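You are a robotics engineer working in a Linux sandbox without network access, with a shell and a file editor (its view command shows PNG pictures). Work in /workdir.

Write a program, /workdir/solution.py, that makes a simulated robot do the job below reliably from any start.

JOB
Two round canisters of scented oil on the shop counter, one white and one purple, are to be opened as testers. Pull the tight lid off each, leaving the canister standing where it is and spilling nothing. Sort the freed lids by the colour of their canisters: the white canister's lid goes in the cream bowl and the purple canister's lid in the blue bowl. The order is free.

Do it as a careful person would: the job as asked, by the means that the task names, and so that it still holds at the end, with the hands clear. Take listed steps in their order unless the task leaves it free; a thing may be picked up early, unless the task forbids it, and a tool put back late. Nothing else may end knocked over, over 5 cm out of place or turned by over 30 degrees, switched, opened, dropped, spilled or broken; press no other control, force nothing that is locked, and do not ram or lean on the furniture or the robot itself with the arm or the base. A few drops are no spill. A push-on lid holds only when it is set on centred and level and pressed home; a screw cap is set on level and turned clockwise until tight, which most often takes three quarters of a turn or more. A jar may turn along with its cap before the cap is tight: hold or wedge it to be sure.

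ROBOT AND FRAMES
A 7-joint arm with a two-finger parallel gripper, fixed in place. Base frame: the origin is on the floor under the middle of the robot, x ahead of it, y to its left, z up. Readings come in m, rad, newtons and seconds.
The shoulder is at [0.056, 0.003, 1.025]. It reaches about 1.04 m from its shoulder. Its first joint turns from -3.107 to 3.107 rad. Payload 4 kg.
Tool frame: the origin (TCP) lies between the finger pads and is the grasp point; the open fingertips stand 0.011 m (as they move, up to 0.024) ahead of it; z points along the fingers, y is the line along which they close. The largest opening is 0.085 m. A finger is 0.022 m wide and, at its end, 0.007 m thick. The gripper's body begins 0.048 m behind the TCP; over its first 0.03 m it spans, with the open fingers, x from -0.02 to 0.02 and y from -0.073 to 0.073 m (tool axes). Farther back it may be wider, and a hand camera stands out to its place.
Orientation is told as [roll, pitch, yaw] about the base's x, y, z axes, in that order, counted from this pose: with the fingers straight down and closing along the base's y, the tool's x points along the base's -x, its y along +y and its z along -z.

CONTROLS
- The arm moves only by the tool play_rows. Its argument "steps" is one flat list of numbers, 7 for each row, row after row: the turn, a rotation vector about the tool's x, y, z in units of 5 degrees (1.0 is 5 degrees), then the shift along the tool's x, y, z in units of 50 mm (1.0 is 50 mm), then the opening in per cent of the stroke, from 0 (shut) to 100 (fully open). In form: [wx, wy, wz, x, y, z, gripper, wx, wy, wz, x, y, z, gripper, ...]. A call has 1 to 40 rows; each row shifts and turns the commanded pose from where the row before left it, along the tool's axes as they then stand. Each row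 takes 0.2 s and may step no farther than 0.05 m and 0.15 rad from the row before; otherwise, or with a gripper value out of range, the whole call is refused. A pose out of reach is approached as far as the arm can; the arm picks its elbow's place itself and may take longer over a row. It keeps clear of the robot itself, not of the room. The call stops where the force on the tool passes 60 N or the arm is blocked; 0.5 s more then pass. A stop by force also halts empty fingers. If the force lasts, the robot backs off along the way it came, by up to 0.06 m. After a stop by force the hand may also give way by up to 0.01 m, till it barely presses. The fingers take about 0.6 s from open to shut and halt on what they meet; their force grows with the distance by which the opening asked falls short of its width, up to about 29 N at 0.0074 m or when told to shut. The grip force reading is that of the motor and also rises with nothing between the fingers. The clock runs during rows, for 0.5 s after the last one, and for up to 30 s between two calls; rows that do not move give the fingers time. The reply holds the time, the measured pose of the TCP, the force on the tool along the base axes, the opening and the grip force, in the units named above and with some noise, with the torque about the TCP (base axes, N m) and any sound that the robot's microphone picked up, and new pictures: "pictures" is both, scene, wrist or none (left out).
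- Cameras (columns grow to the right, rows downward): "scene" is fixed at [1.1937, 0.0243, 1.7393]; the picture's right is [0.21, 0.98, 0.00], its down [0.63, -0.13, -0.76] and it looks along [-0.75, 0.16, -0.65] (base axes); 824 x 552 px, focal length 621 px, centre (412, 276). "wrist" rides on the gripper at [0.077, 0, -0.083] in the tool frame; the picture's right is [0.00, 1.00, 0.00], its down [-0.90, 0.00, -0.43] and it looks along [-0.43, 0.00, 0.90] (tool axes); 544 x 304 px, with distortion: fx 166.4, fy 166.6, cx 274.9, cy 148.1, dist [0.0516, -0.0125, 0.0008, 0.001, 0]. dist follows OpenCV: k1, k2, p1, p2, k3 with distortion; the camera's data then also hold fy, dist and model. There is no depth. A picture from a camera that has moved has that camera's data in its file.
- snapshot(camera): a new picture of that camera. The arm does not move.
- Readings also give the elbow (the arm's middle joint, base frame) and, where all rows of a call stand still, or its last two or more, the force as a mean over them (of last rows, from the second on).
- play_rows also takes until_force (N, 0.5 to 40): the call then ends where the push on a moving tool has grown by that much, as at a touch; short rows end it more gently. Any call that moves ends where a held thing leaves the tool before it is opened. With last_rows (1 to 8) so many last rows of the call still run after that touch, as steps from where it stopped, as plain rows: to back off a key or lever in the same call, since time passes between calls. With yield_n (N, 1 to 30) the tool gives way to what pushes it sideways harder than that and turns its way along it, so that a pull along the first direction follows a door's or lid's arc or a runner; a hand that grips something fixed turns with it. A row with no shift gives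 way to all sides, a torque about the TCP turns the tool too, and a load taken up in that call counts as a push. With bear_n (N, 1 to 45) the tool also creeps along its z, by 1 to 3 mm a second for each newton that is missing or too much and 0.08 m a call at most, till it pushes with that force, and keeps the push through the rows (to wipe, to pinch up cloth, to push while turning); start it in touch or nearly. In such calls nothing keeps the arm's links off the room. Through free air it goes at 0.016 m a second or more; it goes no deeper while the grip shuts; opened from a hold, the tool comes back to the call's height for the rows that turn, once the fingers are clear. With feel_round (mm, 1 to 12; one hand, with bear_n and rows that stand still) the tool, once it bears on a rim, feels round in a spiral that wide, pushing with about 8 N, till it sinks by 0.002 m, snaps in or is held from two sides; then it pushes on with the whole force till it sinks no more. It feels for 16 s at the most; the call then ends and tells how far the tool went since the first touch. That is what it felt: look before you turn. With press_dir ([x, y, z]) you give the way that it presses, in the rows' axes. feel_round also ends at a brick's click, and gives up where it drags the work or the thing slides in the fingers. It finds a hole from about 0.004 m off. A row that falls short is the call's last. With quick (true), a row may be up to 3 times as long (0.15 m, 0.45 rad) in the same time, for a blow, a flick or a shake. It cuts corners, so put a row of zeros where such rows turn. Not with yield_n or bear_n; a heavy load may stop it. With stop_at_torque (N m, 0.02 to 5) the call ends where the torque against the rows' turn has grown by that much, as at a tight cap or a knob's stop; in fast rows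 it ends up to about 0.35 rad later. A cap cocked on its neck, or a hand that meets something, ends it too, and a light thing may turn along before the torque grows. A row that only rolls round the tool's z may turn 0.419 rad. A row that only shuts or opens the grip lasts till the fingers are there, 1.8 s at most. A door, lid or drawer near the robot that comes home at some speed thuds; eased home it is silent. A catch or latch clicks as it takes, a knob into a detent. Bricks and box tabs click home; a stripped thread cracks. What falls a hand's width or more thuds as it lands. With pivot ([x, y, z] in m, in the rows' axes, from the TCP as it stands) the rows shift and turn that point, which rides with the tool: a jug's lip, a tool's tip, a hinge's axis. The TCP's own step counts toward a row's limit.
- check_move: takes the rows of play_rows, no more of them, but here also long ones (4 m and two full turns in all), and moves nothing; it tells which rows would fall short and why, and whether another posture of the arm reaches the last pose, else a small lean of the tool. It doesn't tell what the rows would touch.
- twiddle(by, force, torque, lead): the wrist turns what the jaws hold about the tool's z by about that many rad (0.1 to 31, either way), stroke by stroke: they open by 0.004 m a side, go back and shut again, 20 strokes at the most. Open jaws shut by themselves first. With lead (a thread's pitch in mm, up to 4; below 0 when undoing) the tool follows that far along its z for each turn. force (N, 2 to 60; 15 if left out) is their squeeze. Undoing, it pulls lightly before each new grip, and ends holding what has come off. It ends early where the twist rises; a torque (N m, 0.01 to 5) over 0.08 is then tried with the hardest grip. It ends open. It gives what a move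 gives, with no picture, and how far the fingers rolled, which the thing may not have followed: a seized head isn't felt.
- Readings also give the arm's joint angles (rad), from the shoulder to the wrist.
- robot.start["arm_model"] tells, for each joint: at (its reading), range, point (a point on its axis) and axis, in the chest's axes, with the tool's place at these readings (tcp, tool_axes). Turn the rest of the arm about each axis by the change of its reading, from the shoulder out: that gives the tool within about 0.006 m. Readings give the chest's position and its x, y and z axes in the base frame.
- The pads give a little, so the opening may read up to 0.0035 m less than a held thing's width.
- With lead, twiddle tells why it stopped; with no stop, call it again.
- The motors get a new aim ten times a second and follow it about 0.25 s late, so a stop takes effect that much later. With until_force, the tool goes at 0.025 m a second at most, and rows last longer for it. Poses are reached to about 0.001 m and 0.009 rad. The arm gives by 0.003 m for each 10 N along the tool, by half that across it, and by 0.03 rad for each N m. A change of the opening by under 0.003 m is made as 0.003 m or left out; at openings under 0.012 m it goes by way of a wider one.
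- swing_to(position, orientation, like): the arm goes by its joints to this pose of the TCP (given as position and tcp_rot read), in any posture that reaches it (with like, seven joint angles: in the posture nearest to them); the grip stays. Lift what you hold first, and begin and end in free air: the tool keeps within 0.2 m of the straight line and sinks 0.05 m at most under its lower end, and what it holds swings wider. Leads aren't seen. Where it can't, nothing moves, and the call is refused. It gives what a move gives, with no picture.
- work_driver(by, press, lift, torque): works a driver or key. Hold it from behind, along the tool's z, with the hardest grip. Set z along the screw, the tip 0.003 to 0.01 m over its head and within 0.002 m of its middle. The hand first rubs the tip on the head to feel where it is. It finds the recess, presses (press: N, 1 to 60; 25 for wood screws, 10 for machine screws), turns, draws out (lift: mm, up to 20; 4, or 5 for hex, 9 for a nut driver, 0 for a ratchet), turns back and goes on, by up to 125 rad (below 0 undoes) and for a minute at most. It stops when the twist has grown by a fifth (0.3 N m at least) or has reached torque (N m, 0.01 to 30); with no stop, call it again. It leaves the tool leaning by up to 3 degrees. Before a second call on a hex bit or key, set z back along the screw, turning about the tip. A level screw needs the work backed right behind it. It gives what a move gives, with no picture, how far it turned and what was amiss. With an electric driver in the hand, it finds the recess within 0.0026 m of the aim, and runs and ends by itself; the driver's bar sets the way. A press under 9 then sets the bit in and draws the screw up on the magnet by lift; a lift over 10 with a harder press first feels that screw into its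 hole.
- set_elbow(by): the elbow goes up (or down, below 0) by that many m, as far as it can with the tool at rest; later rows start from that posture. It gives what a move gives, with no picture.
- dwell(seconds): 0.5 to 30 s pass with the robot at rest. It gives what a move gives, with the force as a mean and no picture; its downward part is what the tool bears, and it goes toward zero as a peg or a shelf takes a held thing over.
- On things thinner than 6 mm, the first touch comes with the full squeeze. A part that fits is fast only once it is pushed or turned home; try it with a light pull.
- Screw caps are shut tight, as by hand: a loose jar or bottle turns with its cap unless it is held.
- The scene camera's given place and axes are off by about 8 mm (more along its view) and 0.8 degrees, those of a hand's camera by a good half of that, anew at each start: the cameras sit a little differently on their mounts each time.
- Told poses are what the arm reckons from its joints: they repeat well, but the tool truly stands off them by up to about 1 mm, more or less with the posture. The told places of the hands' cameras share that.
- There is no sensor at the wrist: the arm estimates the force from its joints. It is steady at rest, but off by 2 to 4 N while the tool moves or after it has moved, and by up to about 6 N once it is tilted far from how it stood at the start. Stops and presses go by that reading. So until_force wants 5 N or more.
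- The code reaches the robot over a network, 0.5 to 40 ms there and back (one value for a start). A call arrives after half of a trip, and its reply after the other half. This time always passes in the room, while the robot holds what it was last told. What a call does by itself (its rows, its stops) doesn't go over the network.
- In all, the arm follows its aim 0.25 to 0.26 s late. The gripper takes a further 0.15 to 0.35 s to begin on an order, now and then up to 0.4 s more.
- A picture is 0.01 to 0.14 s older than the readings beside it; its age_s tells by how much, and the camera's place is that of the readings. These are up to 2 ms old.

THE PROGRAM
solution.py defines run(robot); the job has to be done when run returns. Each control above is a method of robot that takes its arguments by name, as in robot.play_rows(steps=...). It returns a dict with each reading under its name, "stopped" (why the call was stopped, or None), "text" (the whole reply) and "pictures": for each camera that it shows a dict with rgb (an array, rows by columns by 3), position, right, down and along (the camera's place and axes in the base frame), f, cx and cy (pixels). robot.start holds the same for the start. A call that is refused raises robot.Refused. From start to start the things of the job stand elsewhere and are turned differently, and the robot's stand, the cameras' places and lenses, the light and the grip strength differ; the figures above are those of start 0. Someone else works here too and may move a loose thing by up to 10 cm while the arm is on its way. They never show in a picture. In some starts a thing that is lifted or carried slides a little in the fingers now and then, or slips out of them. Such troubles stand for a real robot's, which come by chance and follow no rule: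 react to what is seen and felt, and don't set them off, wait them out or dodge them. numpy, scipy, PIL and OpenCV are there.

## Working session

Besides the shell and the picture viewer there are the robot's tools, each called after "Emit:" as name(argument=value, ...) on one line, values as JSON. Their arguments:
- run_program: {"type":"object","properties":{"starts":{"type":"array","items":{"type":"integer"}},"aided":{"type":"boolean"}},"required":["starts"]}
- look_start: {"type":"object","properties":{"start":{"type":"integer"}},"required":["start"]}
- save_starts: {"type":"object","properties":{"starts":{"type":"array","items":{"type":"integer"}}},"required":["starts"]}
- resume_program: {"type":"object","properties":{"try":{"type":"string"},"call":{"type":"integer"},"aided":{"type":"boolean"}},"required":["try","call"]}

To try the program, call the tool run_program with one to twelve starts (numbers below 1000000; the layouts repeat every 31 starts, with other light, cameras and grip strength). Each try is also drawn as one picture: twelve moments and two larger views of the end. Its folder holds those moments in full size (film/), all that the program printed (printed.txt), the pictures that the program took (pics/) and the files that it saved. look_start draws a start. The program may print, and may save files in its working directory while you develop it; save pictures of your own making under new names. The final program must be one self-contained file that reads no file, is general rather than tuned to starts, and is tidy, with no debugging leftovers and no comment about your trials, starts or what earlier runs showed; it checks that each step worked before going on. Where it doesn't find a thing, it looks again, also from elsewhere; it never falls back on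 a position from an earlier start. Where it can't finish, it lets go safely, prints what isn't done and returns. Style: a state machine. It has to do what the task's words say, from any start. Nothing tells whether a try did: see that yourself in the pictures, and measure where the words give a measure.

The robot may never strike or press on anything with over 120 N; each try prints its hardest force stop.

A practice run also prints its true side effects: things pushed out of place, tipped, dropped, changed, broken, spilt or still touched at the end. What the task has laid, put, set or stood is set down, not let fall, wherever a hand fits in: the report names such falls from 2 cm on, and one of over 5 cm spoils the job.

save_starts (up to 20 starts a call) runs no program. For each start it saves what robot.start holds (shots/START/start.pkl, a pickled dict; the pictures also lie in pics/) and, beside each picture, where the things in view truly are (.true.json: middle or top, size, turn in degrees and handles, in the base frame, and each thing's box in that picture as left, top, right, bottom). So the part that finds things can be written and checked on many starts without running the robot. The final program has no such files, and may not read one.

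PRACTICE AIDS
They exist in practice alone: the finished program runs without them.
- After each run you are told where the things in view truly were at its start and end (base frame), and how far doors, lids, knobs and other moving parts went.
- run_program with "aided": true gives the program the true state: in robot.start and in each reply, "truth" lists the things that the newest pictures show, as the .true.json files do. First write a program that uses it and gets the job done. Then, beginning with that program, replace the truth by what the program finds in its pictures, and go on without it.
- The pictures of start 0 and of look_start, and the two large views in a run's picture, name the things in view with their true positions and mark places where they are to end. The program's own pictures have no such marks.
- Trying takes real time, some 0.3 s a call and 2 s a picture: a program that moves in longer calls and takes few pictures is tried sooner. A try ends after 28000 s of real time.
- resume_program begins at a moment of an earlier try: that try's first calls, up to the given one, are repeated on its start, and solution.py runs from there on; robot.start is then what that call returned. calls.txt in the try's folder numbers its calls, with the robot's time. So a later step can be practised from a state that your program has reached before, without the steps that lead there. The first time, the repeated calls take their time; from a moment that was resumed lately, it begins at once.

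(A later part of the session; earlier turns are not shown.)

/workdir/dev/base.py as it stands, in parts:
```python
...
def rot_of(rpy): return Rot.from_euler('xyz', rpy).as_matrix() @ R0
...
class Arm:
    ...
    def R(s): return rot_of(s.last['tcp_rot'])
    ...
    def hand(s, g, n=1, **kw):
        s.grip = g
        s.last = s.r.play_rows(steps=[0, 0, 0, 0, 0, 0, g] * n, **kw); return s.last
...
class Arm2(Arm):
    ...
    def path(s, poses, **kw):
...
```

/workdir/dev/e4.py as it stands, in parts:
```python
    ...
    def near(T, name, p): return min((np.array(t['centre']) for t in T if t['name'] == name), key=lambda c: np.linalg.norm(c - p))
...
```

Emit:
resume_program(try="006_start2", call=16, aided=true)

```text
start 2: the program ran to its end; ended at 58 s after 36 calls; force stops 0; side effects: canister a/cap is still touched; picture: runs/007_start2/film.png
truly, at the start (base frame, m): lidded canister middle [0.878, 0.157, 1.128], turned -114.0 degrees; canister lid middle [0.878, 0.157, 1.173], turned -114.0 degrees; mixing bowl middle [0.796, -0.109, 1.104], turned -27.0 degrees; lidded canister middle [0.706, 0.24, 1.128], turned -105.0 degrees; canister lid middle [0.706, 0.24, 1.173], turned -105.0 degrees; mixing bowl middle [0.62, 0.011, 1.104], turned -114.0 degrees; pen pot middle [0.599, 0.278, 1.135], turned 125.0 degrees; marker cap middle [0.609, 0.269, 1.206], turned 135.0 degrees; marker cap middle [0.591, 0.287, 1.206], turned 135.0 degrees; marker pen middle [0.669, 0.349, 1.151], turned 135.0 degrees; marker pen middle [0.584, 0.387, 1.183], turned 135.0 degrees; pen pot middle [0.659, 0.359, 1.129], turned 125.0 degrees; marker cap middle [0.669, 0.35, 1.206], turned 135.0 degrees; marker cap middle [0.651, 0.368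, 1.206], turned 135.0 degrees; marker cap middle [0.576, 0.378, 1.27], turned 135.0 degrees; pen pot middle [0.59, 0.414, 1.129], turned 125.0 degrees
truly, at the end (base frame, m): lidded canister middle [0.879, 0.157, 1.128], turned -115.0 degrees; canister lid middle [0.878, 0.157, 1.174], turned -115.0 degrees; mixing bowl middle [0.796, -0.109, 1.104], turned -27.0 degrees; canister lid middle [0.706, 0.24, 1.173], turned -105.0 degrees; mixing bowl middle [0.62, 0.011, 1.104], turned -114.0 degrees; marker cap middle [0.669, 0.35, 1.206], turned 135.0 degrees; small glass middle [1.026, -0.078, 1.119], turned 135.0 degrees; marker cap middle [0.609, 0.269, 1.206], turned 135.0 degrees; pen pot middle [0.659, 0.359, 1.129], turned 125.0 degrees; pen pot middle [0.599, 0.278, 1.135], turned 125.0 degrees; marker cap middle [0.651, 0.368, 1.206], turned 135.0 degrees; marker cap middle [0.591, 0.287, 1.206], turned 135.0 degrees; marker pen middle [0.584, 0.387, 1.183], turned 135.0 degrees; marker cap middle [0.576, 0.378, 1.27], turned 135.0 degrees; pen pot middle [0.59, 0.414, 1.129], turned 125.0 degrees; marker cap middle [0.582, 0.423, 1.206], turned 135.0 degrees
 -2.5] M [-0.05, -0.82, -0.05] g 0.0757 lid [0.879, 0.157, 1.128] y-115 t0 | can [0.879, 0.157, 1.174] y-115 t0 
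seat 0.004 [0.8784, 0.1572, 1.1816] F [-1.5, 1.3, 0.0] M [-0.05, -0.79, -0.04] g 0.0757 lid [0.879, 0.157, 1.128] y-115 t0 | can [0.879, 0.157, 1.174] y-115 t0 
seat 0.006 [0.8781, 0.1572, 1.1816] F [-1.0, 1.4, 1.7] M [-0.04, -0.8, -0.04] g 0.0757 lid [0.879, 0.157, 1.128] y-115 t0 | can [0.879, 0.157, 1.174] y-115 t0 
seat 0.008 [0.8778, 0.1572, 1.1815] F [-0.6, 1.2, 3.3] M [-0.05, -0.74, 0.04] g 0.0757 lid [0.879, 0.157, 1.128] y-115 t0 | can [0.878, 0.157, 1.174] y-115 t1 
press [0.8778, 0.157, 1.1817] F [-1.5, 0.6, -0.1] M [0.02, -0.76, 0.1] g 0.0757 lid [0.879, 0.157, 1.128] y-115 t0 | can [0.878, 0.157, 1.174] y-115 t0 
rock 0.015 [0.8779, 0.157, 1.1817] F [-2.5, -1.1, 1.2] M [-0.1, -0.6, 0.21] g 0.0757 lid [0.879, 0.157, 1.128] y-115 t0 | can [0.878, 0.157, 1.174] y-115 t0 
rock 0.030 [0.8781, 0.1568, 1.182] F [-1.7, -0.5, 0.0] M [-0.02, -0.62, 0.08] g 0.0757 lid [0.879, 0.157, 1.128] y-115 t0 | can [0.879, 0.157, 1.174] y-115 t1 
rock 0.045 [0.8781, 0.1564, 1.1821] F [-2.3, 0.8, -0.1] M [-0.04, -0.73, 0.08] g 0.0757 lid [0.879, 0.157, 1.128] y-115 t0 | can [0.879, 0.157, 1.175] y-115 t2 
rock 0.060 [0.8784, 0.1562, 1.1824] F [-3.0, -0.5, -1.2] M [0.11, -0.88, 0.17] g 0.0757 lid [0.879, 0.157, 1.128] y-115 t0 | can [0.879, 0.157, 1.175] y-115 t3 
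rock 0.080 [0.8782, 0.156, 1.1826] F [-2.1, -1.8, 1.1] M [0.11, -0.86, 0.28] g 0.0757 lid [0.879, 0.157, 1.128] y-115 t0 | can [0.879, 0.156, 1.175] y-115 t4 
level [0.8777, 0.1567, 1.1838] F [-2.2, -0.1, -4.4] M [0.2, -0.77, 0.24] g 0.0757 lid [0.879, 0.157, 1.128] y-115 t0 | can [0.878, 0.157, 1.176] y-115 t0 
seat 0.000 [0.8781, 0.1569, 1.1819] F [-2.9, -0.1, -4.7] M [0.11, -0.88, 0.07] g 0.0757 lid [0.879, 0.157, 1.128] y-115 t0 | can [0.879, 0.157, 1.174] y-115 t0 
seat 0.002 [0.8781, 0.157, 1.1816] F [-1.4, -0.8, 0.1] M [0.2, -0.55, 0.23] g 0.0757 lid [0.879, 0.157, 1.128] y-115 t0 | can [0.879, 0.157, 1.174] y-115 t0 
seat 0.004 [0.8778, 0.1569, 1.1815] F [-1.1, -0.9, 2.1] M [0.23, -0.52, 0.23] g 0.0757 lid [0.879, 0.157, 1.128] y-115 t0 | can [0.879, 0.157, 1.174] y-115 t0 
seat 0.006 [0.8777, 0.1569, 1.1816] F [-0.4, -0.8, 3.8] M [0.23, -0.51, 0.23] g 0.0757 lid [0.879, 0.157, 1.128] y-115 t0 | can [0.878, 0.157, 1.174] y-115 t0 
seat 0.008 [0.8777, 0.1569, 1.1816] F [-1.4, -1.4, 5.2] M [0.21, -0.49, 0.25] g 0.0757 lid [0.879, 0.157, 1.128] y-115 t0 | can [0.878, 0.157, 1.174] y-115 t0
```

```bash
cd /workdir; sed 's/\[0.87[0-9]*, 0.15[0-9]*, /[/; s/ g 0.07[0-9]*//' runs/007*/printed.txt | cut -c1-170 | head -14
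```

```text
press [1.1807] F [-4.5, 0.8, -3.2] M [0.07, -0.86, 0.14] lid [0.878, 0.157, 1.128] y-115 t0 | can [0.878, 0.157, 1.173] y-115 t0 
rock 0.015 [1.1808] F [-2.7, -0.4, -3.8] M [-0.16, -0.86, 0.25] lid [0.878, 0.157, 1.128] y-115 t0 | can [0.878, 0.157, 1.173] y-115 t0 
rock 0.030 [1.1811] F [-2.4, -0.8, -2.5] M [-0.25, -0.95, 0.13] lid [0.879, 0.157, 1.128] y-115 t1 | can [0.879, 0.157, 1.173] y-115 t1 
rock 0.045 [1.1815] F [-1.8, -3.2, -1.3] M [-0.33, -0.85, 0.34] lid [0.879, 0.158, 1.128] y-115 t1 | can [0.879, 0.156, 1.174] y-115 t2 
rock 0.060 [1.1817] F [-2.2, -2.2, -0.9] M [-0.27, -0.86, 0.16] lid [0.878, 0.158, 1.129] y-115 t2 | can [0.878, 0.157, 1.174] y-115 t2 
rock 0.080 [1.1819] F [-2.2, -1.2, 0.3] M [-0.44, -0.78, -0.01] lid [0.878, 0.159, 1.129] y-115 t3 | can [0.879, 0.156, 1.175] y-115 t3 
level [1.1819] F [-3.6, 0.9, -3.9] M [0.03, -0.94, 0.03] lid [0.879, 0.157, 1.128] y-115 t0 | can [0.879, 0.157, 1.174] y-115 t1 ['heard: pop']
seat 0.000 [1.1818] F [-2.7, 1.4, -0.6] M [0.02, -0.78, -0.01] lid [0.879, 0.157, 1.128] y-115 t0 | can [0.879, 0.157, 1.174] y-115 t1 
seat 0.002 [1.1818] F [-2.5, 1.4, 1.0] M [0.05, -0.77, -0.03] lid [0.879, 0.157, 1.128] y-115 t0 | can [0.879, 0.157, 1.174] y-115 t0 
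seat 0.004 [1.1817] F [-1.7, 1.4, 2.6] M [0.06, -0.77, -0.02] lid [0.879, 0.157, 1.128] y-115 t0 | can [0.879, 0.157, 1.174] y-115 t1 
seat 0.006 [1.1816] F [-1.7, 1.4, 4.0] M [0.04, -0.76, -0.01] lid [0.879, 0.157, 1.128] y-115 t0 | can [0.878, 0.157, 1.174] y-115 t1 
seat 0.008 [1.1815] F [-2.9, 0.7, 5.4] M [0.02, -0.72, 0.0] lid [0.879, 0.157, 1.128] y-115 t0 | can [0.879, 0.157, 1.174] y-115 t1 
press [1.1817] F [-1.5, 1.5, 2.2] M [0.05, -0.75, -0.02] lid [0.879, 0.157, 1.128] y-115 t0 | can [0.878, 0.157, 1.174] y-115 t1 
rock 0.015 [1.1817] F [-2.1, 0.0, 0.9] M [-0.09, -0.7, 0.14] lid [0.879, 0.157, 1.128] y-115 t0 | can [0.879, 0.157, 1.174] y-115 t0 
```

```bash
cd /workdir
cat > dev/hand.py <<'E'
import sys; sys.path.insert(0,'dev')
from base import *
import itertools
def proj(c,P):
    d=P-c['position']; z=d@c['along']; return np.c_[c['cx']+c['f']*(d@c['right'])/z, c['cy']+c['f']*(d@c['down'])/z]
ims=[]
for s in (1,5,6,7,15,19):
    d=pickle.load(open(f'shots/{s}/start.pkl','rb')); c=d['pictures']['scene']
    p=np.array(d['position']); R=rot_of(d['tcp_rot'])
    u=proj(c,(p+R@[0,0,-.1])[None])[0]; K=2.2
    M=np.array([[K,0,250-K*u[0]],[0,K,270-K*u[1]]])
    im=cv2.warpAffine(c['rgb'][:,:,::-1],M,(500,540),flags=cv2.INTER_CUBIC); im=(255*(im/255.)**.6).astype(np.uint8)
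    for box,col in ((((-.062,-.035),(-.02,.02),(-.135,-.095)),(0,0,255)),(((-.02,.02),(-.075,.075),(-.09,-.04)),(0,255,0)),(((0.04,.10),(-.047,.047),(-.175,-.15)),(255,0,0)),(((-.011,.011),(-.05,.05),(0.011,.011)),(0,255,255))):
        V=np.array(list(itertools.product(*box))); U=proj(c,p+V@R.T)*K+M[:,2]
        for i,j in itertools.combinations(range(8),2):
            if bin(i^j).count('1')==1: cv2.line(im,tuple(U[i].astype(int)),tuple(U[j].astype(int)),col,1)
    ims.append(im)
cv2.imwrite('pics/z.png',np.vstack([np.hstack(ims[:3]),np.hstack(ims[3:])]))
E
python3 dev/hand.py
```

```text
(no output)
```

View /workdir/pics/z.png

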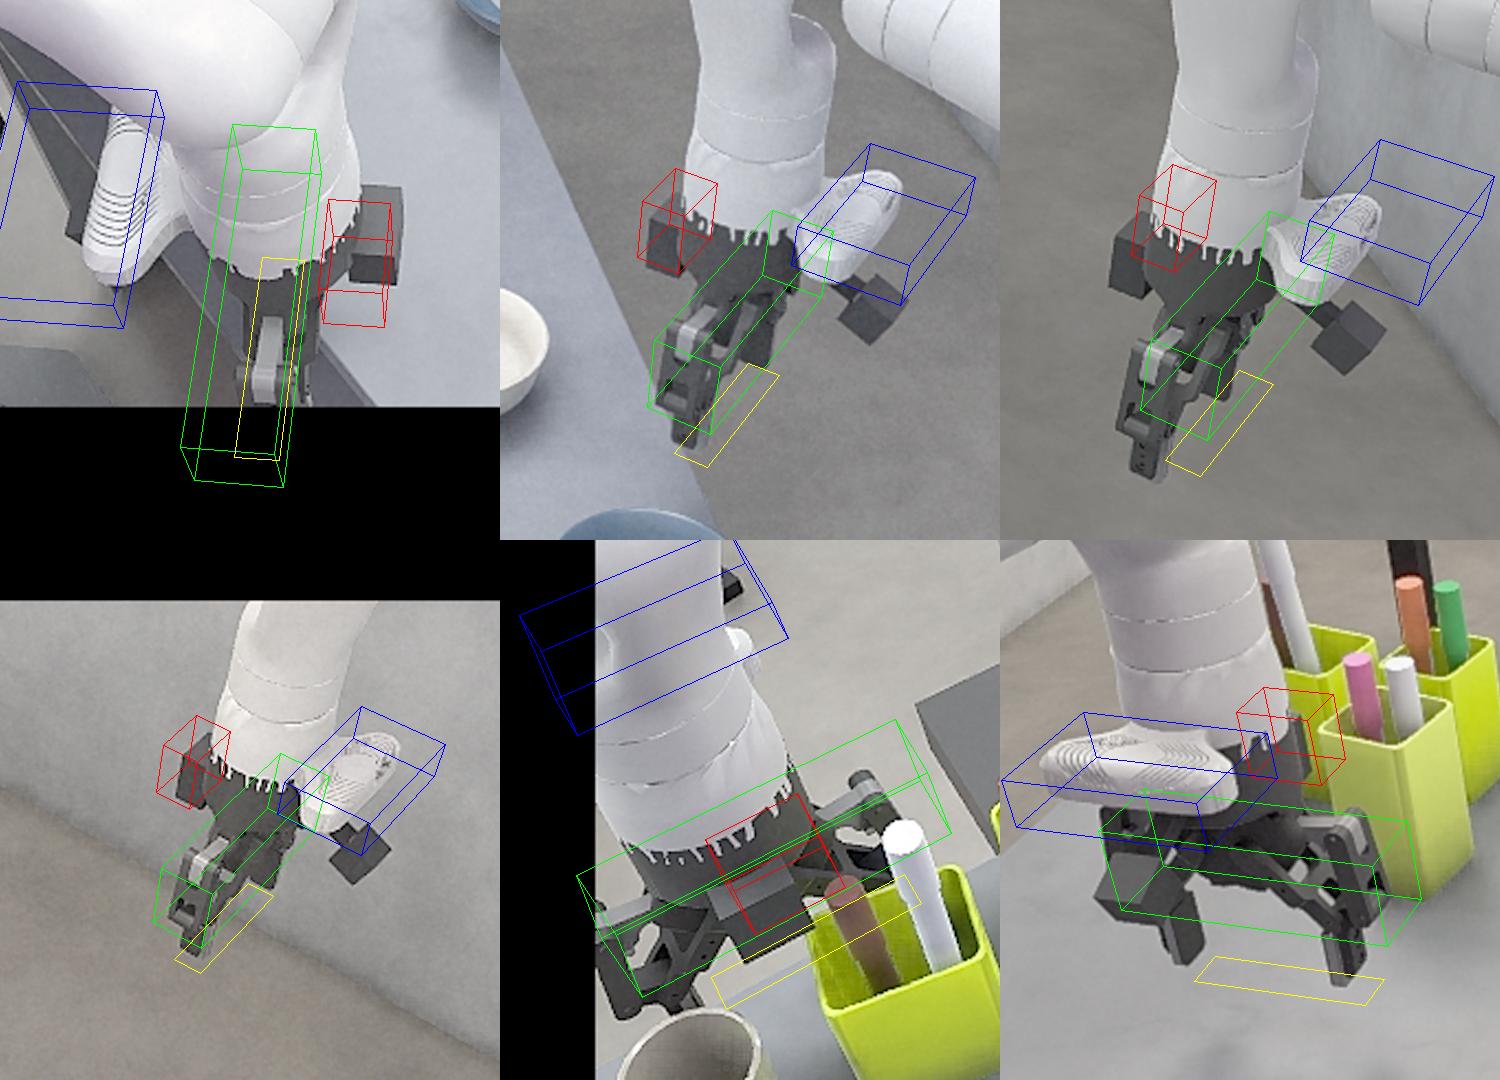

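```bash
cd /workdir
cat > dev/col.py <<'E'
import sys,json; sys.path.insert(0,'dev')
from base import *
def proj(c,P):
    d=P-c['position']; z=d@c['along']; return np.c_[c['cx']+c['f']*(d@c['right'])/z, c['cy']+c['f']*(d@c['down'])/z]
rows=[]
for s in range(31):
    try: d=pickle.load(open(f'shots/{s}/start.pkl','rb'))
    except: continue
    c=d['pictures']['scene']; T=json.load(open(f'shots/{s}/pics/000_scene.true.json'))['things']
    def med(p,r):
        u=proj(c,np.array(p)[None])[0].astype(int); u=np.clip(u,r,[823-r,551-r]); return np.median(c['rgb'][u[1]-r:u[1]+r,u[0]-r:u[0]+r].reshape(-1,3),0)
    can=[np.array(t['centre']) for t in T if t['name']=='lidded canister']; b=[np.array(t['centre']) for t in T if t['name']=='mixing bowl']
    mid=np.mean(can+b,0); mid[2]=1.079
    def body(p):
        v=c['position']-p; v[2]=0; return med(p+v/np.linalg.norm(v)*.038,8)
    r=[med(mid,100),med(can[0]+[0,0,.059],10),body(can[0]),body(can[1]),med(b[0]+[0,0,.024],18),med(b[1]+[0,0,.024],18)]
    rows.append(r)
    if s<8: print(s,*[x.astype(int) for x in r])
A=np.log(np.array(rows)); 
for i,n in enumerate('counter lid white purple cream blue'.split()):
  for nm,X in (('abs',A[:,i]),('rel',A[:,i]-A[:,0])):
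    f=np.c_[X.mean(1),X[:,2]-X[:,0],(X[:,0]+X[:,2])/2-X[:,1]]
    print(n,nm,'lum %.2f..%.2f  b-r %.2f..%.2f  mag %.2f..%.2f'%tuple(np.c_[f.min(0),f.max(0)].ravel()))
E
python3 dev/col.py
```

```text
0 [118 129 142] [243 247 249] [165 173 178] [147 121 177] [201 203 194] [ 67  88 110]
1 [151 155 166] [250 245 242] [90 92 99] [81 76 96] [236 230 219] [160 170 182]
2 [153 151 158] [255 255 254] [176 170 168] [163 123 174] [210 193 176] [ 72  85 102]
3 [128 134 146] [255 255 255] [147 148 152] [197 189 207] [214 209 198] [ 73  91 111]
4 [177 179 187] [255 255 255] [204 202 201] [175 140 188] [255 255 251] [130 146 165]
5 [133 140 154] [254 253 255] [156 162 167] [140 115 166] [214 211 204] [ 91 108 131]
6 [118 122 131] [239 240 240] [117 119 124] [110  87 126] [206 200 185] [ 73  90 107]
7 [163 161 162] [255 250 241] [170 164 159] [135 119 140] [243 229 207] [115 127 138]
counter abs lum 4.80..5.23  b-r -0.01..0.26  mag -0.02..0.03
counter rel lum 0.00..0.00  b-r 0.00..0.00  mag 0.00..0.00
lid abs lum 5.42..5.54  b-r -0.06..0.10  mag -0.03..0.01
lid rel lum 0.31..0.69  b-r -0.17..-0.01  mag -0.04..-0.01
white abs lum 4.54..5.41  b-r -0.07..0.17  mag -0.02..0.06
white rel lum -0.52..0.38  b-r -0.12..0.00  mag -0.03..0.03
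purple abs lum 4.43..5.29  b-r -0.17..0.30  mag -0.17..0.37
purple rel lum -0.63..0.38  b-r -0.31..0.10  mag -0.16..0.34
cream abs lum 5.18..5.54  b-r -0.18..0.06  mag -0.06..0.00
cream rel lum 0.22..0.49  b-r -0.22..-0.07  mag -0.07..-0.02
blue abs lum 4.39..5.14  b-r 0.13..0.54  mag -0.04..0.02
blue rel lum -0.63..0.08  b-r 0.03..0.36  mag -0.04..-0.01
```

```bash
cd /workdir
mkdir -p src; cat > src/a_head.py <<'E'
"""Open the two oil canisters and sort their lids into the two bowls.

A straight pull lifts a canister along with its tight lid, so the lid is rocked
from side to side against the standing canister until it pops, and only then lifted.
Things are found as level circles of known size (lid tops, necks, bowl rims) in the
pictures of both cameras.  The job itself is the state machine `Job`.
"""
import itertools
from dataclasses import dataclass

import cv2
import numpy as np
from scipy.spatial.transform import Rotation

# The shop's things (m).
COUNTER = 1.079
LID_RADIUS, LID_HEIGHT = 0.038, 0.028
LID_TOP = COUNTER + 0.108
NECK_RADIUS, NECK_TOP = 0.034, COUNTER + 0.097
BOWL_RADIUS, BOWL_RIM = 0.0572, COUNTER + 0.049
LID_TOP_IN_BOWL = COUNTER + 0.045
CLUTTER_TOP = COUNTER + 0.155
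BOWL_FOR = {"white": "cream", "purple": "blue"}

# The robot (m).
SHOULDER = np.array([0.056, 0.003, 1.025])
UPPER_ARM, FOREARM, WRIST_TO_TCP = 0.421, 0.314, 0.31
WRIST_REACH = 0.718
STROKE = 0.085
UP = np.array([0.0, 0.0, 1.0])
FINGERS_DOWN = np.diag([-1.0, 1.0, -1.0])


# ---------------------------------------------------------------- geometry

def turn(vector):
    return Rotation.from_rotvec(vector).as_matrix()


def heading(azimuth):
    return np.array([np.cos(azimuth), np.sin(azimuth), 0.0])


def bearing(point):
    """Azimuth of a point as seen from the shoulder."""
    return np.arctan2(point[1] - SHOULDER[1], point[0] - SHOULDER[0])


def at_height(point, z):
    return np.array([point[0], point[1], z])


def apart(a, b):
    """Level distance between two points."""
    return np.hypot(a[0] - b[0], a[1] - b[1])


def ring(centre, radius, angles):
    """Points of level circles, indexed by (radius..., angle, xyz)."""
    spokes = np.stack([np.cos(angles), np.sin(angles), np.zeros_like(angles)], -1)
    return centre + np.asarray(radius)[..., None, None] * spokes


def tool_axes(azimuth, tilt):
    """Fingers tilted from straight down towards an azimuth, closing level, camera on top."""
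    z = np.sin(tilt) * heading(azimuth) - np.cos(tilt) * UP
    x = np.cos(tilt) * heading(azimuth) + np.sin(tilt) * UP
    return np.column_stack([x, np.cross(z, x), z])


def box(x, y, z, spacing=np.inf):
    """Corners of a box, or a lattice through it when a spacing is given."""
    sides = [np.linspace(a, b, 2 + int(abs(b - a) / spacing)) for a, b in (x, y, z)]
    return np.array(list(itertools.product(*sides)))


def finger_boxes(gap, spacing=np.inf):
    """The parts of the hand that its own camera sees, in the tool frame."""
    half = gap / 2
    boxes = [box((-0.02, 0.02), (-0.04, 0.04), (-0.078, -0.05), spacing)]
    for side in (-1, 1):
        boxes += [box((-0.011, 0.011), (side * half, side * (half + 0.011)), (-0.027, 0.013), spacing),
                  box((-0.014, 0.014), (side * half, side * (half + 0.024)), (-0.045, -0.02), spacing),
                  box((-0.02, 0.02), (side * 0.03, side * 0.075), (-0.078, -0.036), spacing)]
    return boxes


def wrist_boxes(spacing=np.inf):
    """The rest of the hand, in the tool frame: body, plug, cameras and wrist."""
    return [box((-0.036, 0.036), (-0.06, 0.06), (-0.1, -0.078), spacing),
            box((-0.065, -0.035), (-0.02, 0.02), (-0.135, -0.09), spacing),
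            box((0.035, 0.1), (-0.047, 0.047), (-0.175, -0.078), spacing),
            box((-0.042, 0.042), (-0.042, 0.042), (-0.35, -0.1), spacing)]


def pose_of(reading):
    axes = Rotation.from_euler("xyz", reading["tcp_rot"]).as_matrix() @ FINGERS_DOWN
    return np.array(reading["position"]), axes

E
cat > src/b_see.py <<'E'

# ---------------------------------------------------------------- seeing

class View:
    """One picture with its camera, and a mask of what the robot leaves in sight."""

    def __init__(self, reading, camera, offset=np.zeros(3), held=None):
        """`offset` corrects the camera's place (tool frame for the wrist camera, else base
        frame); `held` are points of a thing in the hand, in the tool frame."""
        picture = reading["pictures"][camera]
        tcp, axes = pose_of(reading)
        self.camera = camera
        self.origin = picture["position"] + (axes @ offset if camera == "wrist" else offset)
        self.axes = np.column_stack([picture["right"], picture["down"], picture["along"]])
        self.focal = np.array([picture["f"], picture.get("fy", picture["f"])])
        self.middle = np.array([picture["cx"], picture["cy"]]) - 0.5
        self.dist = picture.get("dist", np.zeros(5))

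        logs = np.log(cv2.GaussianBlur(picture["rgb"].astype(np.float32), (0, 0), 0.7) + 8)
        red, green, blue = cv2.split(logs)
        self.light = (red + green + blue) / 3
        self.blue = blue - red
        self.violet = (red + blue) / 2 - green

        solids = finger_boxes(reading["finger_gap"]) + ([] if held is None else [held])
        if camera == "scene":
            solids += wrist_boxes()
        solids = [tcp + solid @ axes.T for solid in solids]
        if camera == "scene":
            joints = [SHOULDER + 0.15 * UP, np.array(reading["elbow"]), tcp - WRIST_TO_TCP * axes[:, 2]]
            cube = box(*[(-0.04, 0.04)] * 3)
            solids += [np.vstack([a + cube, b + cube]) for a, b in zip(joints, joints[1:])]
        covered = np.zeros(self.light.shape, np.uint8)
        for solid in solids:
            pixels = np.clip(self.project(solid), -4000, 4000).round().astype(np.int32)
            cv2.fillConvexPoly(covered, cv2.convexHull(pixels), 1)
        covered[[0, -1], :] = covered[:, [0, -1]] = 1
        self.open = 1 - cv2.dilate(covered, np.ones((5, 5), np.uint8)).astype(np.float32)

    def project(self, points):
        local = (points - self.origin) @ self.axes
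        depth = np.maximum(local[..., 2], 1e-3)
        x, y = local[..., 0] / depth, local[..., 1] / depth
        k1, k2, p1, p2, k3 = self.dist
        r2 = np.minimum(x * x + y * y, 4.0)
        xc, yc = np.clip(x, -2, 2), np.clip(y, -2, 2)
        radial = 1 + r2 * (k1 + r2 * (k2 + r2 * k3))
        u = x * radial + 2 * p1 * xc * yc + p2 * (r2 + 2 * xc * xc)
        v = y * radial + 2 * p2 * xc * yc + p1 * (r2 + 2 * yc * yc)
        return np.stack([u, v], -1) * self.focal + self.middle

    def sample(self, points, *images):
        """Values of the images at a 2-D array of points, and whether each point is in sight."""
        pixels = np.clip(self.project(points), -10, 10000).astype(np.float32)
        values = [cv2.remap(image, pixels, None, cv2.INTER_LINEAR, borderMode=cv2.BORDER_REPLICATE)
                  for image in images + (self.open,)]
        return values[:-1] + [values[-1] > 0.99]

    def colour(self, points):
        """Rows of (light, blue, violet) at those of the points that are in sight."""
        *values, seen = self.sample(points, self.light, self.blue, self.violet)
        return np.stack(values, -1)[seen]

    def pixel_size(self, point):
        return (point - self.origin) @ self.axes[:, 2] / self.focal[0]

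    def facing(self, point):
        """Azimuth from a point to the camera."""
        return np.arctan2(self.origin[1] - point[1], self.origin[0] - point[0])


@dataclass
class Circle:
    centre: np.ndarray
    radius: float
    seen: float      # share of the circle that is in sight
    support: float   # share of that part along which the picture has an edge


ANGLES = np.linspace(0, 2 * np.pi, 90, endpoint=False)


def circle_votes(view, image, z, radius, near, within):
    """Likely centres of level circles at height z inside which the image is higher."""
    cell = 0.003
    steps = np.arange(-within - 1.3 * radius, within + 1.3 * radius, cell)
    dx, dy = np.meshgrid(steps, steps)
    grid = np.stack([near[0] + dx, near[1] + dy, np.full_like(dx, z)], -1)
    flat, seen = view.sample(grid, image)
    flat = cv2.GaussianBlur(flat, (0, 0), 0.7)
    gy, gx = np.gradient(flat)
    weight = seen / (np.hypot(gx, gy) + 0.015)

    span = np.arange(-int(radius / cell) - 3, int(radius / cell) + 4) * cell
    kx, ky = np.meshgrid(span, span)
    kr = np.hypot(kx, ky) + 1e-9
    band = np.exp(-0.5 * ((kr - radius) / (0.6 * cell)) ** 2)
    band /= band.sum()

    def spread(values, kernel):
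        return cv2.filter2D(values.astype(np.float32), -1, kernel.astype(np.float32))

    votes = -spread(gx * weight, band * kx / kr) - spread(gy * weight, band * ky / kr)
    votes /= np.sqrt(np.maximum(spread(seen, band), 0.3))
    votes[np.hypot(dx, dy) > within] = 0
    peaks = (votes > 0.22) & (votes >= cv2.dilate(votes, np.ones((7, 7), np.uint8)))
    return grid[peaks][np.argsort(-votes[peaks])[:12]]


def fit_circle(view, image, centre, radius, give):
    """Fit a level circle to the edges near a guess; `give` is how freely its size may change."""
    pixel = view.pixel_size(centre)
    spokes = ring(np.zeros(3), 1.0, ANGLES)
    centre, size = centre.copy(), radius
    tolerance = max(0.7 * pixel, 0.0011)
    for window in (4 * tolerance, 2.5 * tolerance, 2 * tolerance, 2 * tolerance):
        offsets = np.linspace(-window, window, 41)
        values, seen = view.sample(ring(centre, size + offsets, ANGLES), image)
        values = cv2.GaussianBlur(values, (1, 9), 0, sigmaY=2.0)
        fall = -np.gradient(values, offsets, axis=0) * pixel
        best = np.argmax(fall, axis=0)
        seen = seen[8:-8].all(axis=0)
        edged = seen & (fall.max(axis=0) > 0.012) & (best > 1) & (best < len(offsets) - 2)
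        if edged.sum() < 12:
            return None
        design = np.column_stack([spokes[edged, :2], np.ones(edged.sum())])
        found, step = offsets[best[edged]], np.zeros(3)
        for _ in range(6):
            weight = 1 / (1 + ((found - design @ step) / (0.6 * tolerance)) ** 2)
            step = np.linalg.lstsq(
                np.vstack([design * weight[:, None], [0, 0, 1 / give]]),
                np.append(found * weight, (radius - size) / give), rcond=None)[0]
        centre[:2] += step[:2]
        size += step[2]
    close = np.abs(found - design @ step) < tolerance
    return Circle(centre, size, seen.mean(), close.sum() / seen.sum())


def find_circles(view, image, z, radius, near, within, least_seen, least_support):
    """Level circles of a known size and height, the best supported first."""
    circles = []
    for guess in circle_votes(view, image, z, radius, near, within):
        circle = fit_circle(view, image, guess, radius, 2.0 if least_seen >= 0.5 else 0.1)
        if (circle and circle.seen >= least_seen and circle.support >= least_support
                and abs(circle.radius - radius) < 0.05 * radius + 0.4 * view.pixel_size(guess)):
            circles.append(circle)
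    circles.sort(key=lambda c: -c.support * np.sqrt(c.seen))
    return [c for i, c in enumerate(circles)
            if all(apart(c.centre, better.centre) > radius for better in circles[:i])]


def against_surround(view, circle, inner):
    """Colours at some shares of a circle's radius, less the median colour beyond the circle."""
    far_side = view.facing(circle.centre) + np.pi + np.linspace(-2.0, 2.0, 40)
    inside = view.colour(ring(circle.centre, circle.radius * np.array(inner), ANGLES))
    outside = view.colour(ring(circle.centre, circle.radius * np.array([1.15, 1.3, 1.5]), far_side))
    if min(len(inside), len(outside)) < 10:
        return None
    return inside - np.median(outside, axis=0)


def find_lids(view, z, near, within):
    """Plain white discs of a lid's size at height z."""
    lids = []
    brightest = np.percentile(view.light, 99.8)
    for circle in find_circles(view, view.light, z, LID_RADIUS, near, within, 0.5, 0.6):
        face = view.colour(ring(circle.centre, circle.radius * np.linspace(0.1, 0.8, 6), ANGLES))
        if len(face) < 100:
            continue
        low, middle, high = np.percentile(face[:, 0], [10, 50, 90])
        if middle > brightest - 0.4 and high - low < 0.25:
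            lids.append(circle)
    return lids


def body_colour(view, centre):
    """'purple' or 'white' for the canister under a point, or None if too little of it shows."""
    if apart(view.origin, centre) < 2 * LID_RADIUS:
        return None
    angles = view.facing(centre) + np.linspace(-0.9, 0.9, 15)
    wall = np.stack([ring(at_height(centre, COUNTER + height), LID_RADIUS, angles)
                     for height in np.linspace(0.015, 0.07, 10)])
    colours = view.colour(wall)
    if len(colours) < 40:
        return None
    purple = np.mean(colours[:, 2] > 0.1)
    return "purple" if purple > 0.25 else "white" if purple < 0.1 else None


def find_canisters(view, near, within):
    """Lid tops of the closed canisters, by the canisters' colours."""
    found = {}
    for lid in find_lids(view, LID_TOP, near, within):
        found.setdefault(body_colour(view, lid.centre), lid.centre)
    found.pop(None, None)
    return found


def find_bowl(view, colour, near, within, least_seen=0.5):
    """Middle of the rim of the cream or the blue bowl, or None."""
    image = view.light - view.blue if colour == "cream" else 2 * view.blue - 0.5 * view.light
    for circle in find_circles(view, image, BOWL_RIM, BOWL_RADIUS, near, within, least_seen, 0.5):
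        wall = against_surround(view, circle, [0.75, 0.82, 0.9])
        if wall is None:
            continue
        light, blue, violet = np.median(wall, axis=0)
        if colour == "cream":
            fits = blue < -0.03 and light > -0.15 and abs(violet) < 0.12
        else:
            fits = blue > 0.12 and light < 0.1 and abs(violet) < 0.1
        if fits:
            return circle.centre
    return None

E
cat > dev/build.sh <<'E'
cd /workdir; cat src/*.py > solution.py
E
cat > dev/t_scene.py <<'E'
import sys,json,pickle,time,glob; sys.path.insert(0,'.')
from solution import *
np.set_printoptions(precision=3,suppress=True,linewidth=200)
def check(tag,d,cam,T,verbose):
    t0=time.time(); v=View(d,cam)
    can=[np.array(t['centre']) for t in T if t['name']=='lidded canister']; b=[np.array(t['centre']) for t in T if t['name']=='mixing bowl']
    c=find_canisters(v,SHOULDER,1.0); B={k:find_bowl(v,k,SHOULDER,1.0) for k in ('cream','blue')}
    e=[None if x is None else ((x-y)[:2]*1000).round().astype(int).tolist() for x,y in zip([c.get('white'),c.get('purple'),B['cream'],B['blue']],can+b)]
    L=find_lids(v,LID_TOP,SHOULDER,1.0)
    C=[find_circles(v,im,BOWL_RIM,BOWL_RADIUS,SHOULDER,1.0,.5,.4) for im in (v.light-v.blue,2*v.blue-.5*v.light)]
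    print(tag,*e,'|',*['%.2f/%.1f'%(l.support,l.radius*1000) for l in L],*['| '+' '.join('%.2f/%.1f'%(l.support,l.radius*1000)+str(np.median(against_surround(v,l,[.75,.82,.9]),0).round(2)) for l in c) for c in C])
for f in sorted(glob.glob('shots/*/start.pkl'),key=lambda f:int(f.split('/')[1])):
    s=f.split('/')[1]
    if len(sys.argv)>1 and int(s)<int(sys.argv[1]): continue
    check(s,pickle.load(open(f,'rb')),'scene',json.load(open(f'shots/{s}/pics/000_scene.true.json'))['things'],0)
E
sh dev/build.sh; time python3 dev/t_scene.py
```

```text
0 [-1, -9] [2, -9] [-1, -10] [-3, -10] | 1.00/38.1 1.00/38.1 | 0.98/58.3[ 0.42 -0.22 -0.04] | 0.73/56.3[-0.33  0.3  -0.03] 0.47/58.8[-0.01  0.06  0.01] 0.40/55.9[0.2  0.25 0.02]
1 [22, 27] [19, 29] [18, 19] [19, 20] | 1.00/39.2 0.98/39.3 | 1.00/59.2[ 0.31 -0.19 -0.03] 0.43/58.5[-0.3  -1.02 -0.54] | 0.59/58.3[-0.65  0.39 -0.03]
2 [-1, -17] [0, -16] [-6, -16] [-7, -15] | 0.99/37.9 0.93/38.1 | 0.99/58.6[ 0.4  -0.21 -0.04] | 0.77/56.6[-0.35  0.29 -0.03] 0.43/56.2[ 0.03 -0.    0.02] 0.42/57.6[-0.69  0.01  0.01]
3 [-1, 5] [-2, 4] [0, 6] [1, 3] | 1.00/38.0 0.99/38.2 | 0.99/58.0[ 0.4  -0.21 -0.04] 0.46/54.9[ 0.1  -0.01 -0.  ] 0.41/57.7[ 0.29 -0.01  0.  ] 0.49/54.9[ 0.24 -0.06 -0.01] | 0.89/55.9[-0.3   0.3  -0.03] 0.48/56.9[-0.96  0.02  0.01]
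4 [-10, 11] [-5, 8] [-11, 14] [-6, 14] | 1.00/39.2 1.00/38.8 | 0.94/59.4[ 0.4  -0.08 -0.03] | 0.88/57.3[-0.4   0.32 -0.04] 0.49/58.4[-0.42 -0.03 -0.01]
5 [3, -3] [1, -4] [5, -2] None | 1.00/37.8 1.00/37.9 | 0.98/58.2[ 0.42 -0.2  -0.03] | 0.46/57.0[-0.1   0.02  0.  ]
6 [10, 17] [11, 13] [9, 24] [-1, 30] | 1.00/37.9 0.98/37.8 | 0.86/57.3[ 0.51 -0.19 -0.03] | 0.54/56.6[-0.48  0.31 -0.02]
7 [7, -5] [5, -2] [8, -9] [6, -8] | 1.00/38.2 1.00/38.5 | 0.97/59.0[ 0.36 -0.19 -0.04] 0.41/57.9[ 0.16 -0.03 -0.01] 0.44/57.3[ 0.14 -0.09 -0.  ] | 0.82/57.0[-0.41  0.34 -0.04] 0.44/57.3[-0.63  0.05  0.01]
8 [16, 1] [14, 1] [16, -2] [14, -1] | 0.99/37.9 0.98/38.0 | 1.00/57.9[ 0.34 -0.2  -0.03] 0.47/56.4[-0.51 -1.28 -0.8 ] 0.47/55.8[ 0.04 -0.06 -0.02] | 0.74/56.3[-0.6   0.39 -0.03]
9 [15, 3] [13, 5] [16, 0] [12, 1] | 1.00/38.5 0.99/38.4 | 0.98/59.0[ 0.39 -0.19 -0.04] 0.51/56.3[ 0.41 -0.01 -0.01] 0.41/56.8[-0.08 -1.45 -0.82] | 0.86/57.0[-0.31  0.32 -0.04] 0.42/57.1[-0.11 -0.    0.  ] 0.40/56.9[-0.18  0.01  0.01]
10 [9, 0] [13, 0] [9, 1] [11, 3] | 0.98/38.3 0.98/38.2 | 1.00/58.3[ 0.36 -0.17 -0.04] 0.51/58.5[ 0.63 -0.   -0.  ] 0.40/59.7[-0.03 -0.48 -0.26] | 0.91/56.3[-0.27  0.33 -0.04] 0.43/57.6[-0.01  0.06 -0.01]
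11 [-1, -1] [-4, -3] [2, -3] [1, -9] | 0.98/39.0 0.97/39.2 | 1.00/59.2[ 0.33 -0.17 -0.04] | 0.56/58.2[-0.35  0.3  -0.03]
12 [0, -3] [0, -6] [1, -4] [0, -5] | 1.00/38.0 0.97/38.0 | 0.96/58.2[ 0.44 -0.19 -0.04] 0.50/59.1[0.18 0.01 0.  ] | 0.83/55.7[-0.37  0.28 -0.03] 0.44/57.6[-0.07  0.01  0.01] 0.41/56.2[ 0.15 -0.08 -0.02]
13 [-8, 7] [-8, 7] [-8, 6] [-5, 5] | 1.00/38.0 0.96/38.4 | 0.98/58.4[ 0.38 -0.18 -0.04] 0.46/58.6[0.21 0.11 0.04] | 0.58/57.8[-0.52  0.36 -0.03] 0.49/58.2[-0.03 -0.02  0.  ] 0.49/57.8[-0.11  0.02  0.08] 0.48/56.2[-0.23 -0.01  0.01] 0.44/57.2[-0.42  0.09 -0.01] 0.45/57.6[0.19 0.27 0.06] 0.40/55.2[ 0.09  0.6  -0.09]
14 [-2, -7] [0, -10] [-3, -7] [-4, -4] | 0.99/38.0 0.98/38.0 | 0.99/57.8[ 0.33 -0.19 -0.02] | 0.66/55.9[-0.41  0.25 -0.02]
15 [18, -24] [16, -20] [16, -32] [23, -29] | 1.00/37.2 0.99/37.1 | 0.99/56.3[ 0.37 -0.18 -0.03] 0.56/57.3[ 0.27 -0.45 -0.02] 0.42/56.4[ 0.6  -0.1  -0.04] 0.41/55.0[ 0.18 -0.13 -0.03] 0.56/58.7[0.28 0.   0.02] | 0.56/56.9[-0.54  0.36 -0.03] 0.44/57.2[-0.18  0.26  0.02] 0.48/56.6[-0.15 -0.11 -0.01] 0.47/57.2[-0.06  0.76  0.37]
16 [-10, -1] [-10, 1] [-12, -3] [-14, 1] | 0.99/38.4 0.99/38.4 0.60/37.3 | 1.00/58.8[ 0.42 -0.22 -0.04] | 0.64/56.5[-0.25  0.3  -0.03] 0.49/57.3[-0.42  0.01  0.01]
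17 [-6, -16] [-4, -19] [-3, -14] [1, -21] | 0.99/37.8 0.98/37.8 | 1.00/57.9[ 0.24 -0.18 -0.03] 0.48/56.9[ 0.08 -0.01 -0.01] | 0.84/57.6[-0.43  0.3  -0.02] 0.58/57.4[-0.65 -0.01  0.  ]
18 [3, -4] [5, -6] [1, -4] [4, -5] | 1.00/38.0 0.98/37.8 | 0.96/58.2[ 0.4  -0.19 -0.04] | 0.91/56.0[-0.33  0.35 -0.04] 0.47/56.1[0.04 0.03 0.01]
19 [15, 13] [13, 16] [12, 11] [12, 12] | 0.97/38.8 0.86/39.4 | 1.00/58.9[ 0.22 -0.16 -0.03] | 0.76/55.6[-0.51  0.31 -0.02]
21 [3, 8] [5, 9] [1, 10] [2, 13] | 0.99/37.9 0.97/38.0 | 0.98/57.8[ 0.37 -0.19 -0.03] | 0.68/57.4[-0.55  0.37 -0.03]
22 [2, 5] [3, 3] [3, 6] [1, 5] | 1.00/38.0 0.98/37.8 | 0.96/57.9[ 0.42 -0.22 -0.04] 0.52/55.5[ 0.28 -0.01  0.  ] | 0.81/56.1[-0.22  0.31 -0.04]
23 [-9, 4] [-9, 3] [-8, 6] [-9, 5] | 1.00/38.2 0.92/38.4 | 1.00/57.9[ 0.35 -0.21 -0.03] 0.44/57.1[ 0.58 -0.05 -0.01] | 0.81/55.7[-0.41  0.27 -0.02] 0.50/54.5[0.54 0.73 0.47] 0.54/56.9[-0.71  0.04  0.03]
24 [-2, -8] [-1, -13] [-1, -6] [8, -19] | 1.00/37.6 0.96/37.6 0.60/39.1 | 1.00/57.3[ 0.3  -0.17 -0.02] 0.53/58.4[ 0.25 -0.02 -0.  ] 0.47/54.9[-0.45 -1.79 -1.08] | 0.60/55.8[-0.71  0.34 -0.02] 0.44/55.8[-0.39  0.03  0.01] 0.40/56.8[-0.26  0.02  0.01]
25 [14, 3] [15, 5] [12, 3] [16, 3] | 0.99/38.2 0.94/38.3 | 1.00/58.1[ 0.21 -0.18 -0.03] | 0.62/58.3[-0.5   0.33 -0.02] 0.49/57.9[-0.24  0.02  0.01] 0.43/57.6[-0.48  0.01  0.01]
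26 [8, 3] [11, 2] [11, 7] [12, 5] | 1.00/37.8 0.96/37.6 | 0.93/57.4[ 0.41 -0.18 -0.05] 0.42/56.7[-0.29 -1.59 -0.9 ] | 0.79/55.5[-0.13  0.29 -0.03]
28 [1, -4] [-3, -5] [0, -8] [-5, -9] | 0.97/38.2 0.86/38.3 | 0.99/58.5[ 0.36 -0.16 -0.04] | 0.83/57.0[-0.37  0.33 -0.04] 0.46/58.4[-0.34 -0.   -0.  ]
29 [0, 8] [1, 8] [2, 10] [1, 9] | 1.00/37.7 0.99/37.8 | 0.86/57.8[ 0.39 -0.2  -0.04] 0.41/56.5[0.06 0.02 0.02] 0.50/58.3[ 0.94  0.59 -0.24] | 0.80/56.1[-0.29  0.3  -0.04]
30 [-2, 1] [1, 0] [-6, 7] None | 1.00/37.2 1.00/37.2 0.67/39.9 | 0.98/56.7[ 0.41 -0.19 -0.04] 0.40/56.9[-0.2  -0.44 -0.02] | 
real	0m54.092s
user	0m49.714s
sys	0m5.280s
```

```bash
cd /workdir; cat > dev/t_blue.py <<'E'
import sys,json,pickle; sys.path.insert(0,'.')
from solution import *
items=[]
for s in (5,30,6,11,24):
    d=pickle.load(open(f'shots/{s}/start.pkl','rb')); T=json.load(open(f'shots/{s}/pics/000_scene.true.json'))['things']
    items.append((d,'scene',[t['centre'] for t in T if t['name']=='mixing bowl'][1]))
l=pickle.load(open('runs/006_start2/log.pkl','rb'))[0]; l['elbow']=[0,0,1.4]; items.append((l,'wrist',[0.62,0.011,1.1]))
cols=[]
for d,cam,b in items:
    v=View(d,cam); c=at_height(b,BOWL_RIM); u=v.project(c); K=v.pixel_size(c)/0.00075
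    M=np.array([[K,0,120-K*u[0]],[0,K,110-K*u[1]]]); w=lambda im:cv2.warpAffine(im,M,(240,240),flags=cv2.INTER_CUBIC)
    g=lambda x,k:np.repeat(np.clip(128+k*(w(x)-np.median(w(x))),0,255).astype(np.uint8)[...,None],3,2)
    cols.append(np.vstack([w(d['pictures'][cam]['rgb'][:,:,::-1]),g(v.blue,300),g(2*v.blue-.5*v.light,120)]))
cv2.imwrite('pics/z.png',np.hstack(cols))
E
python3 dev/t_blue.py
```

```text
(no output)
```

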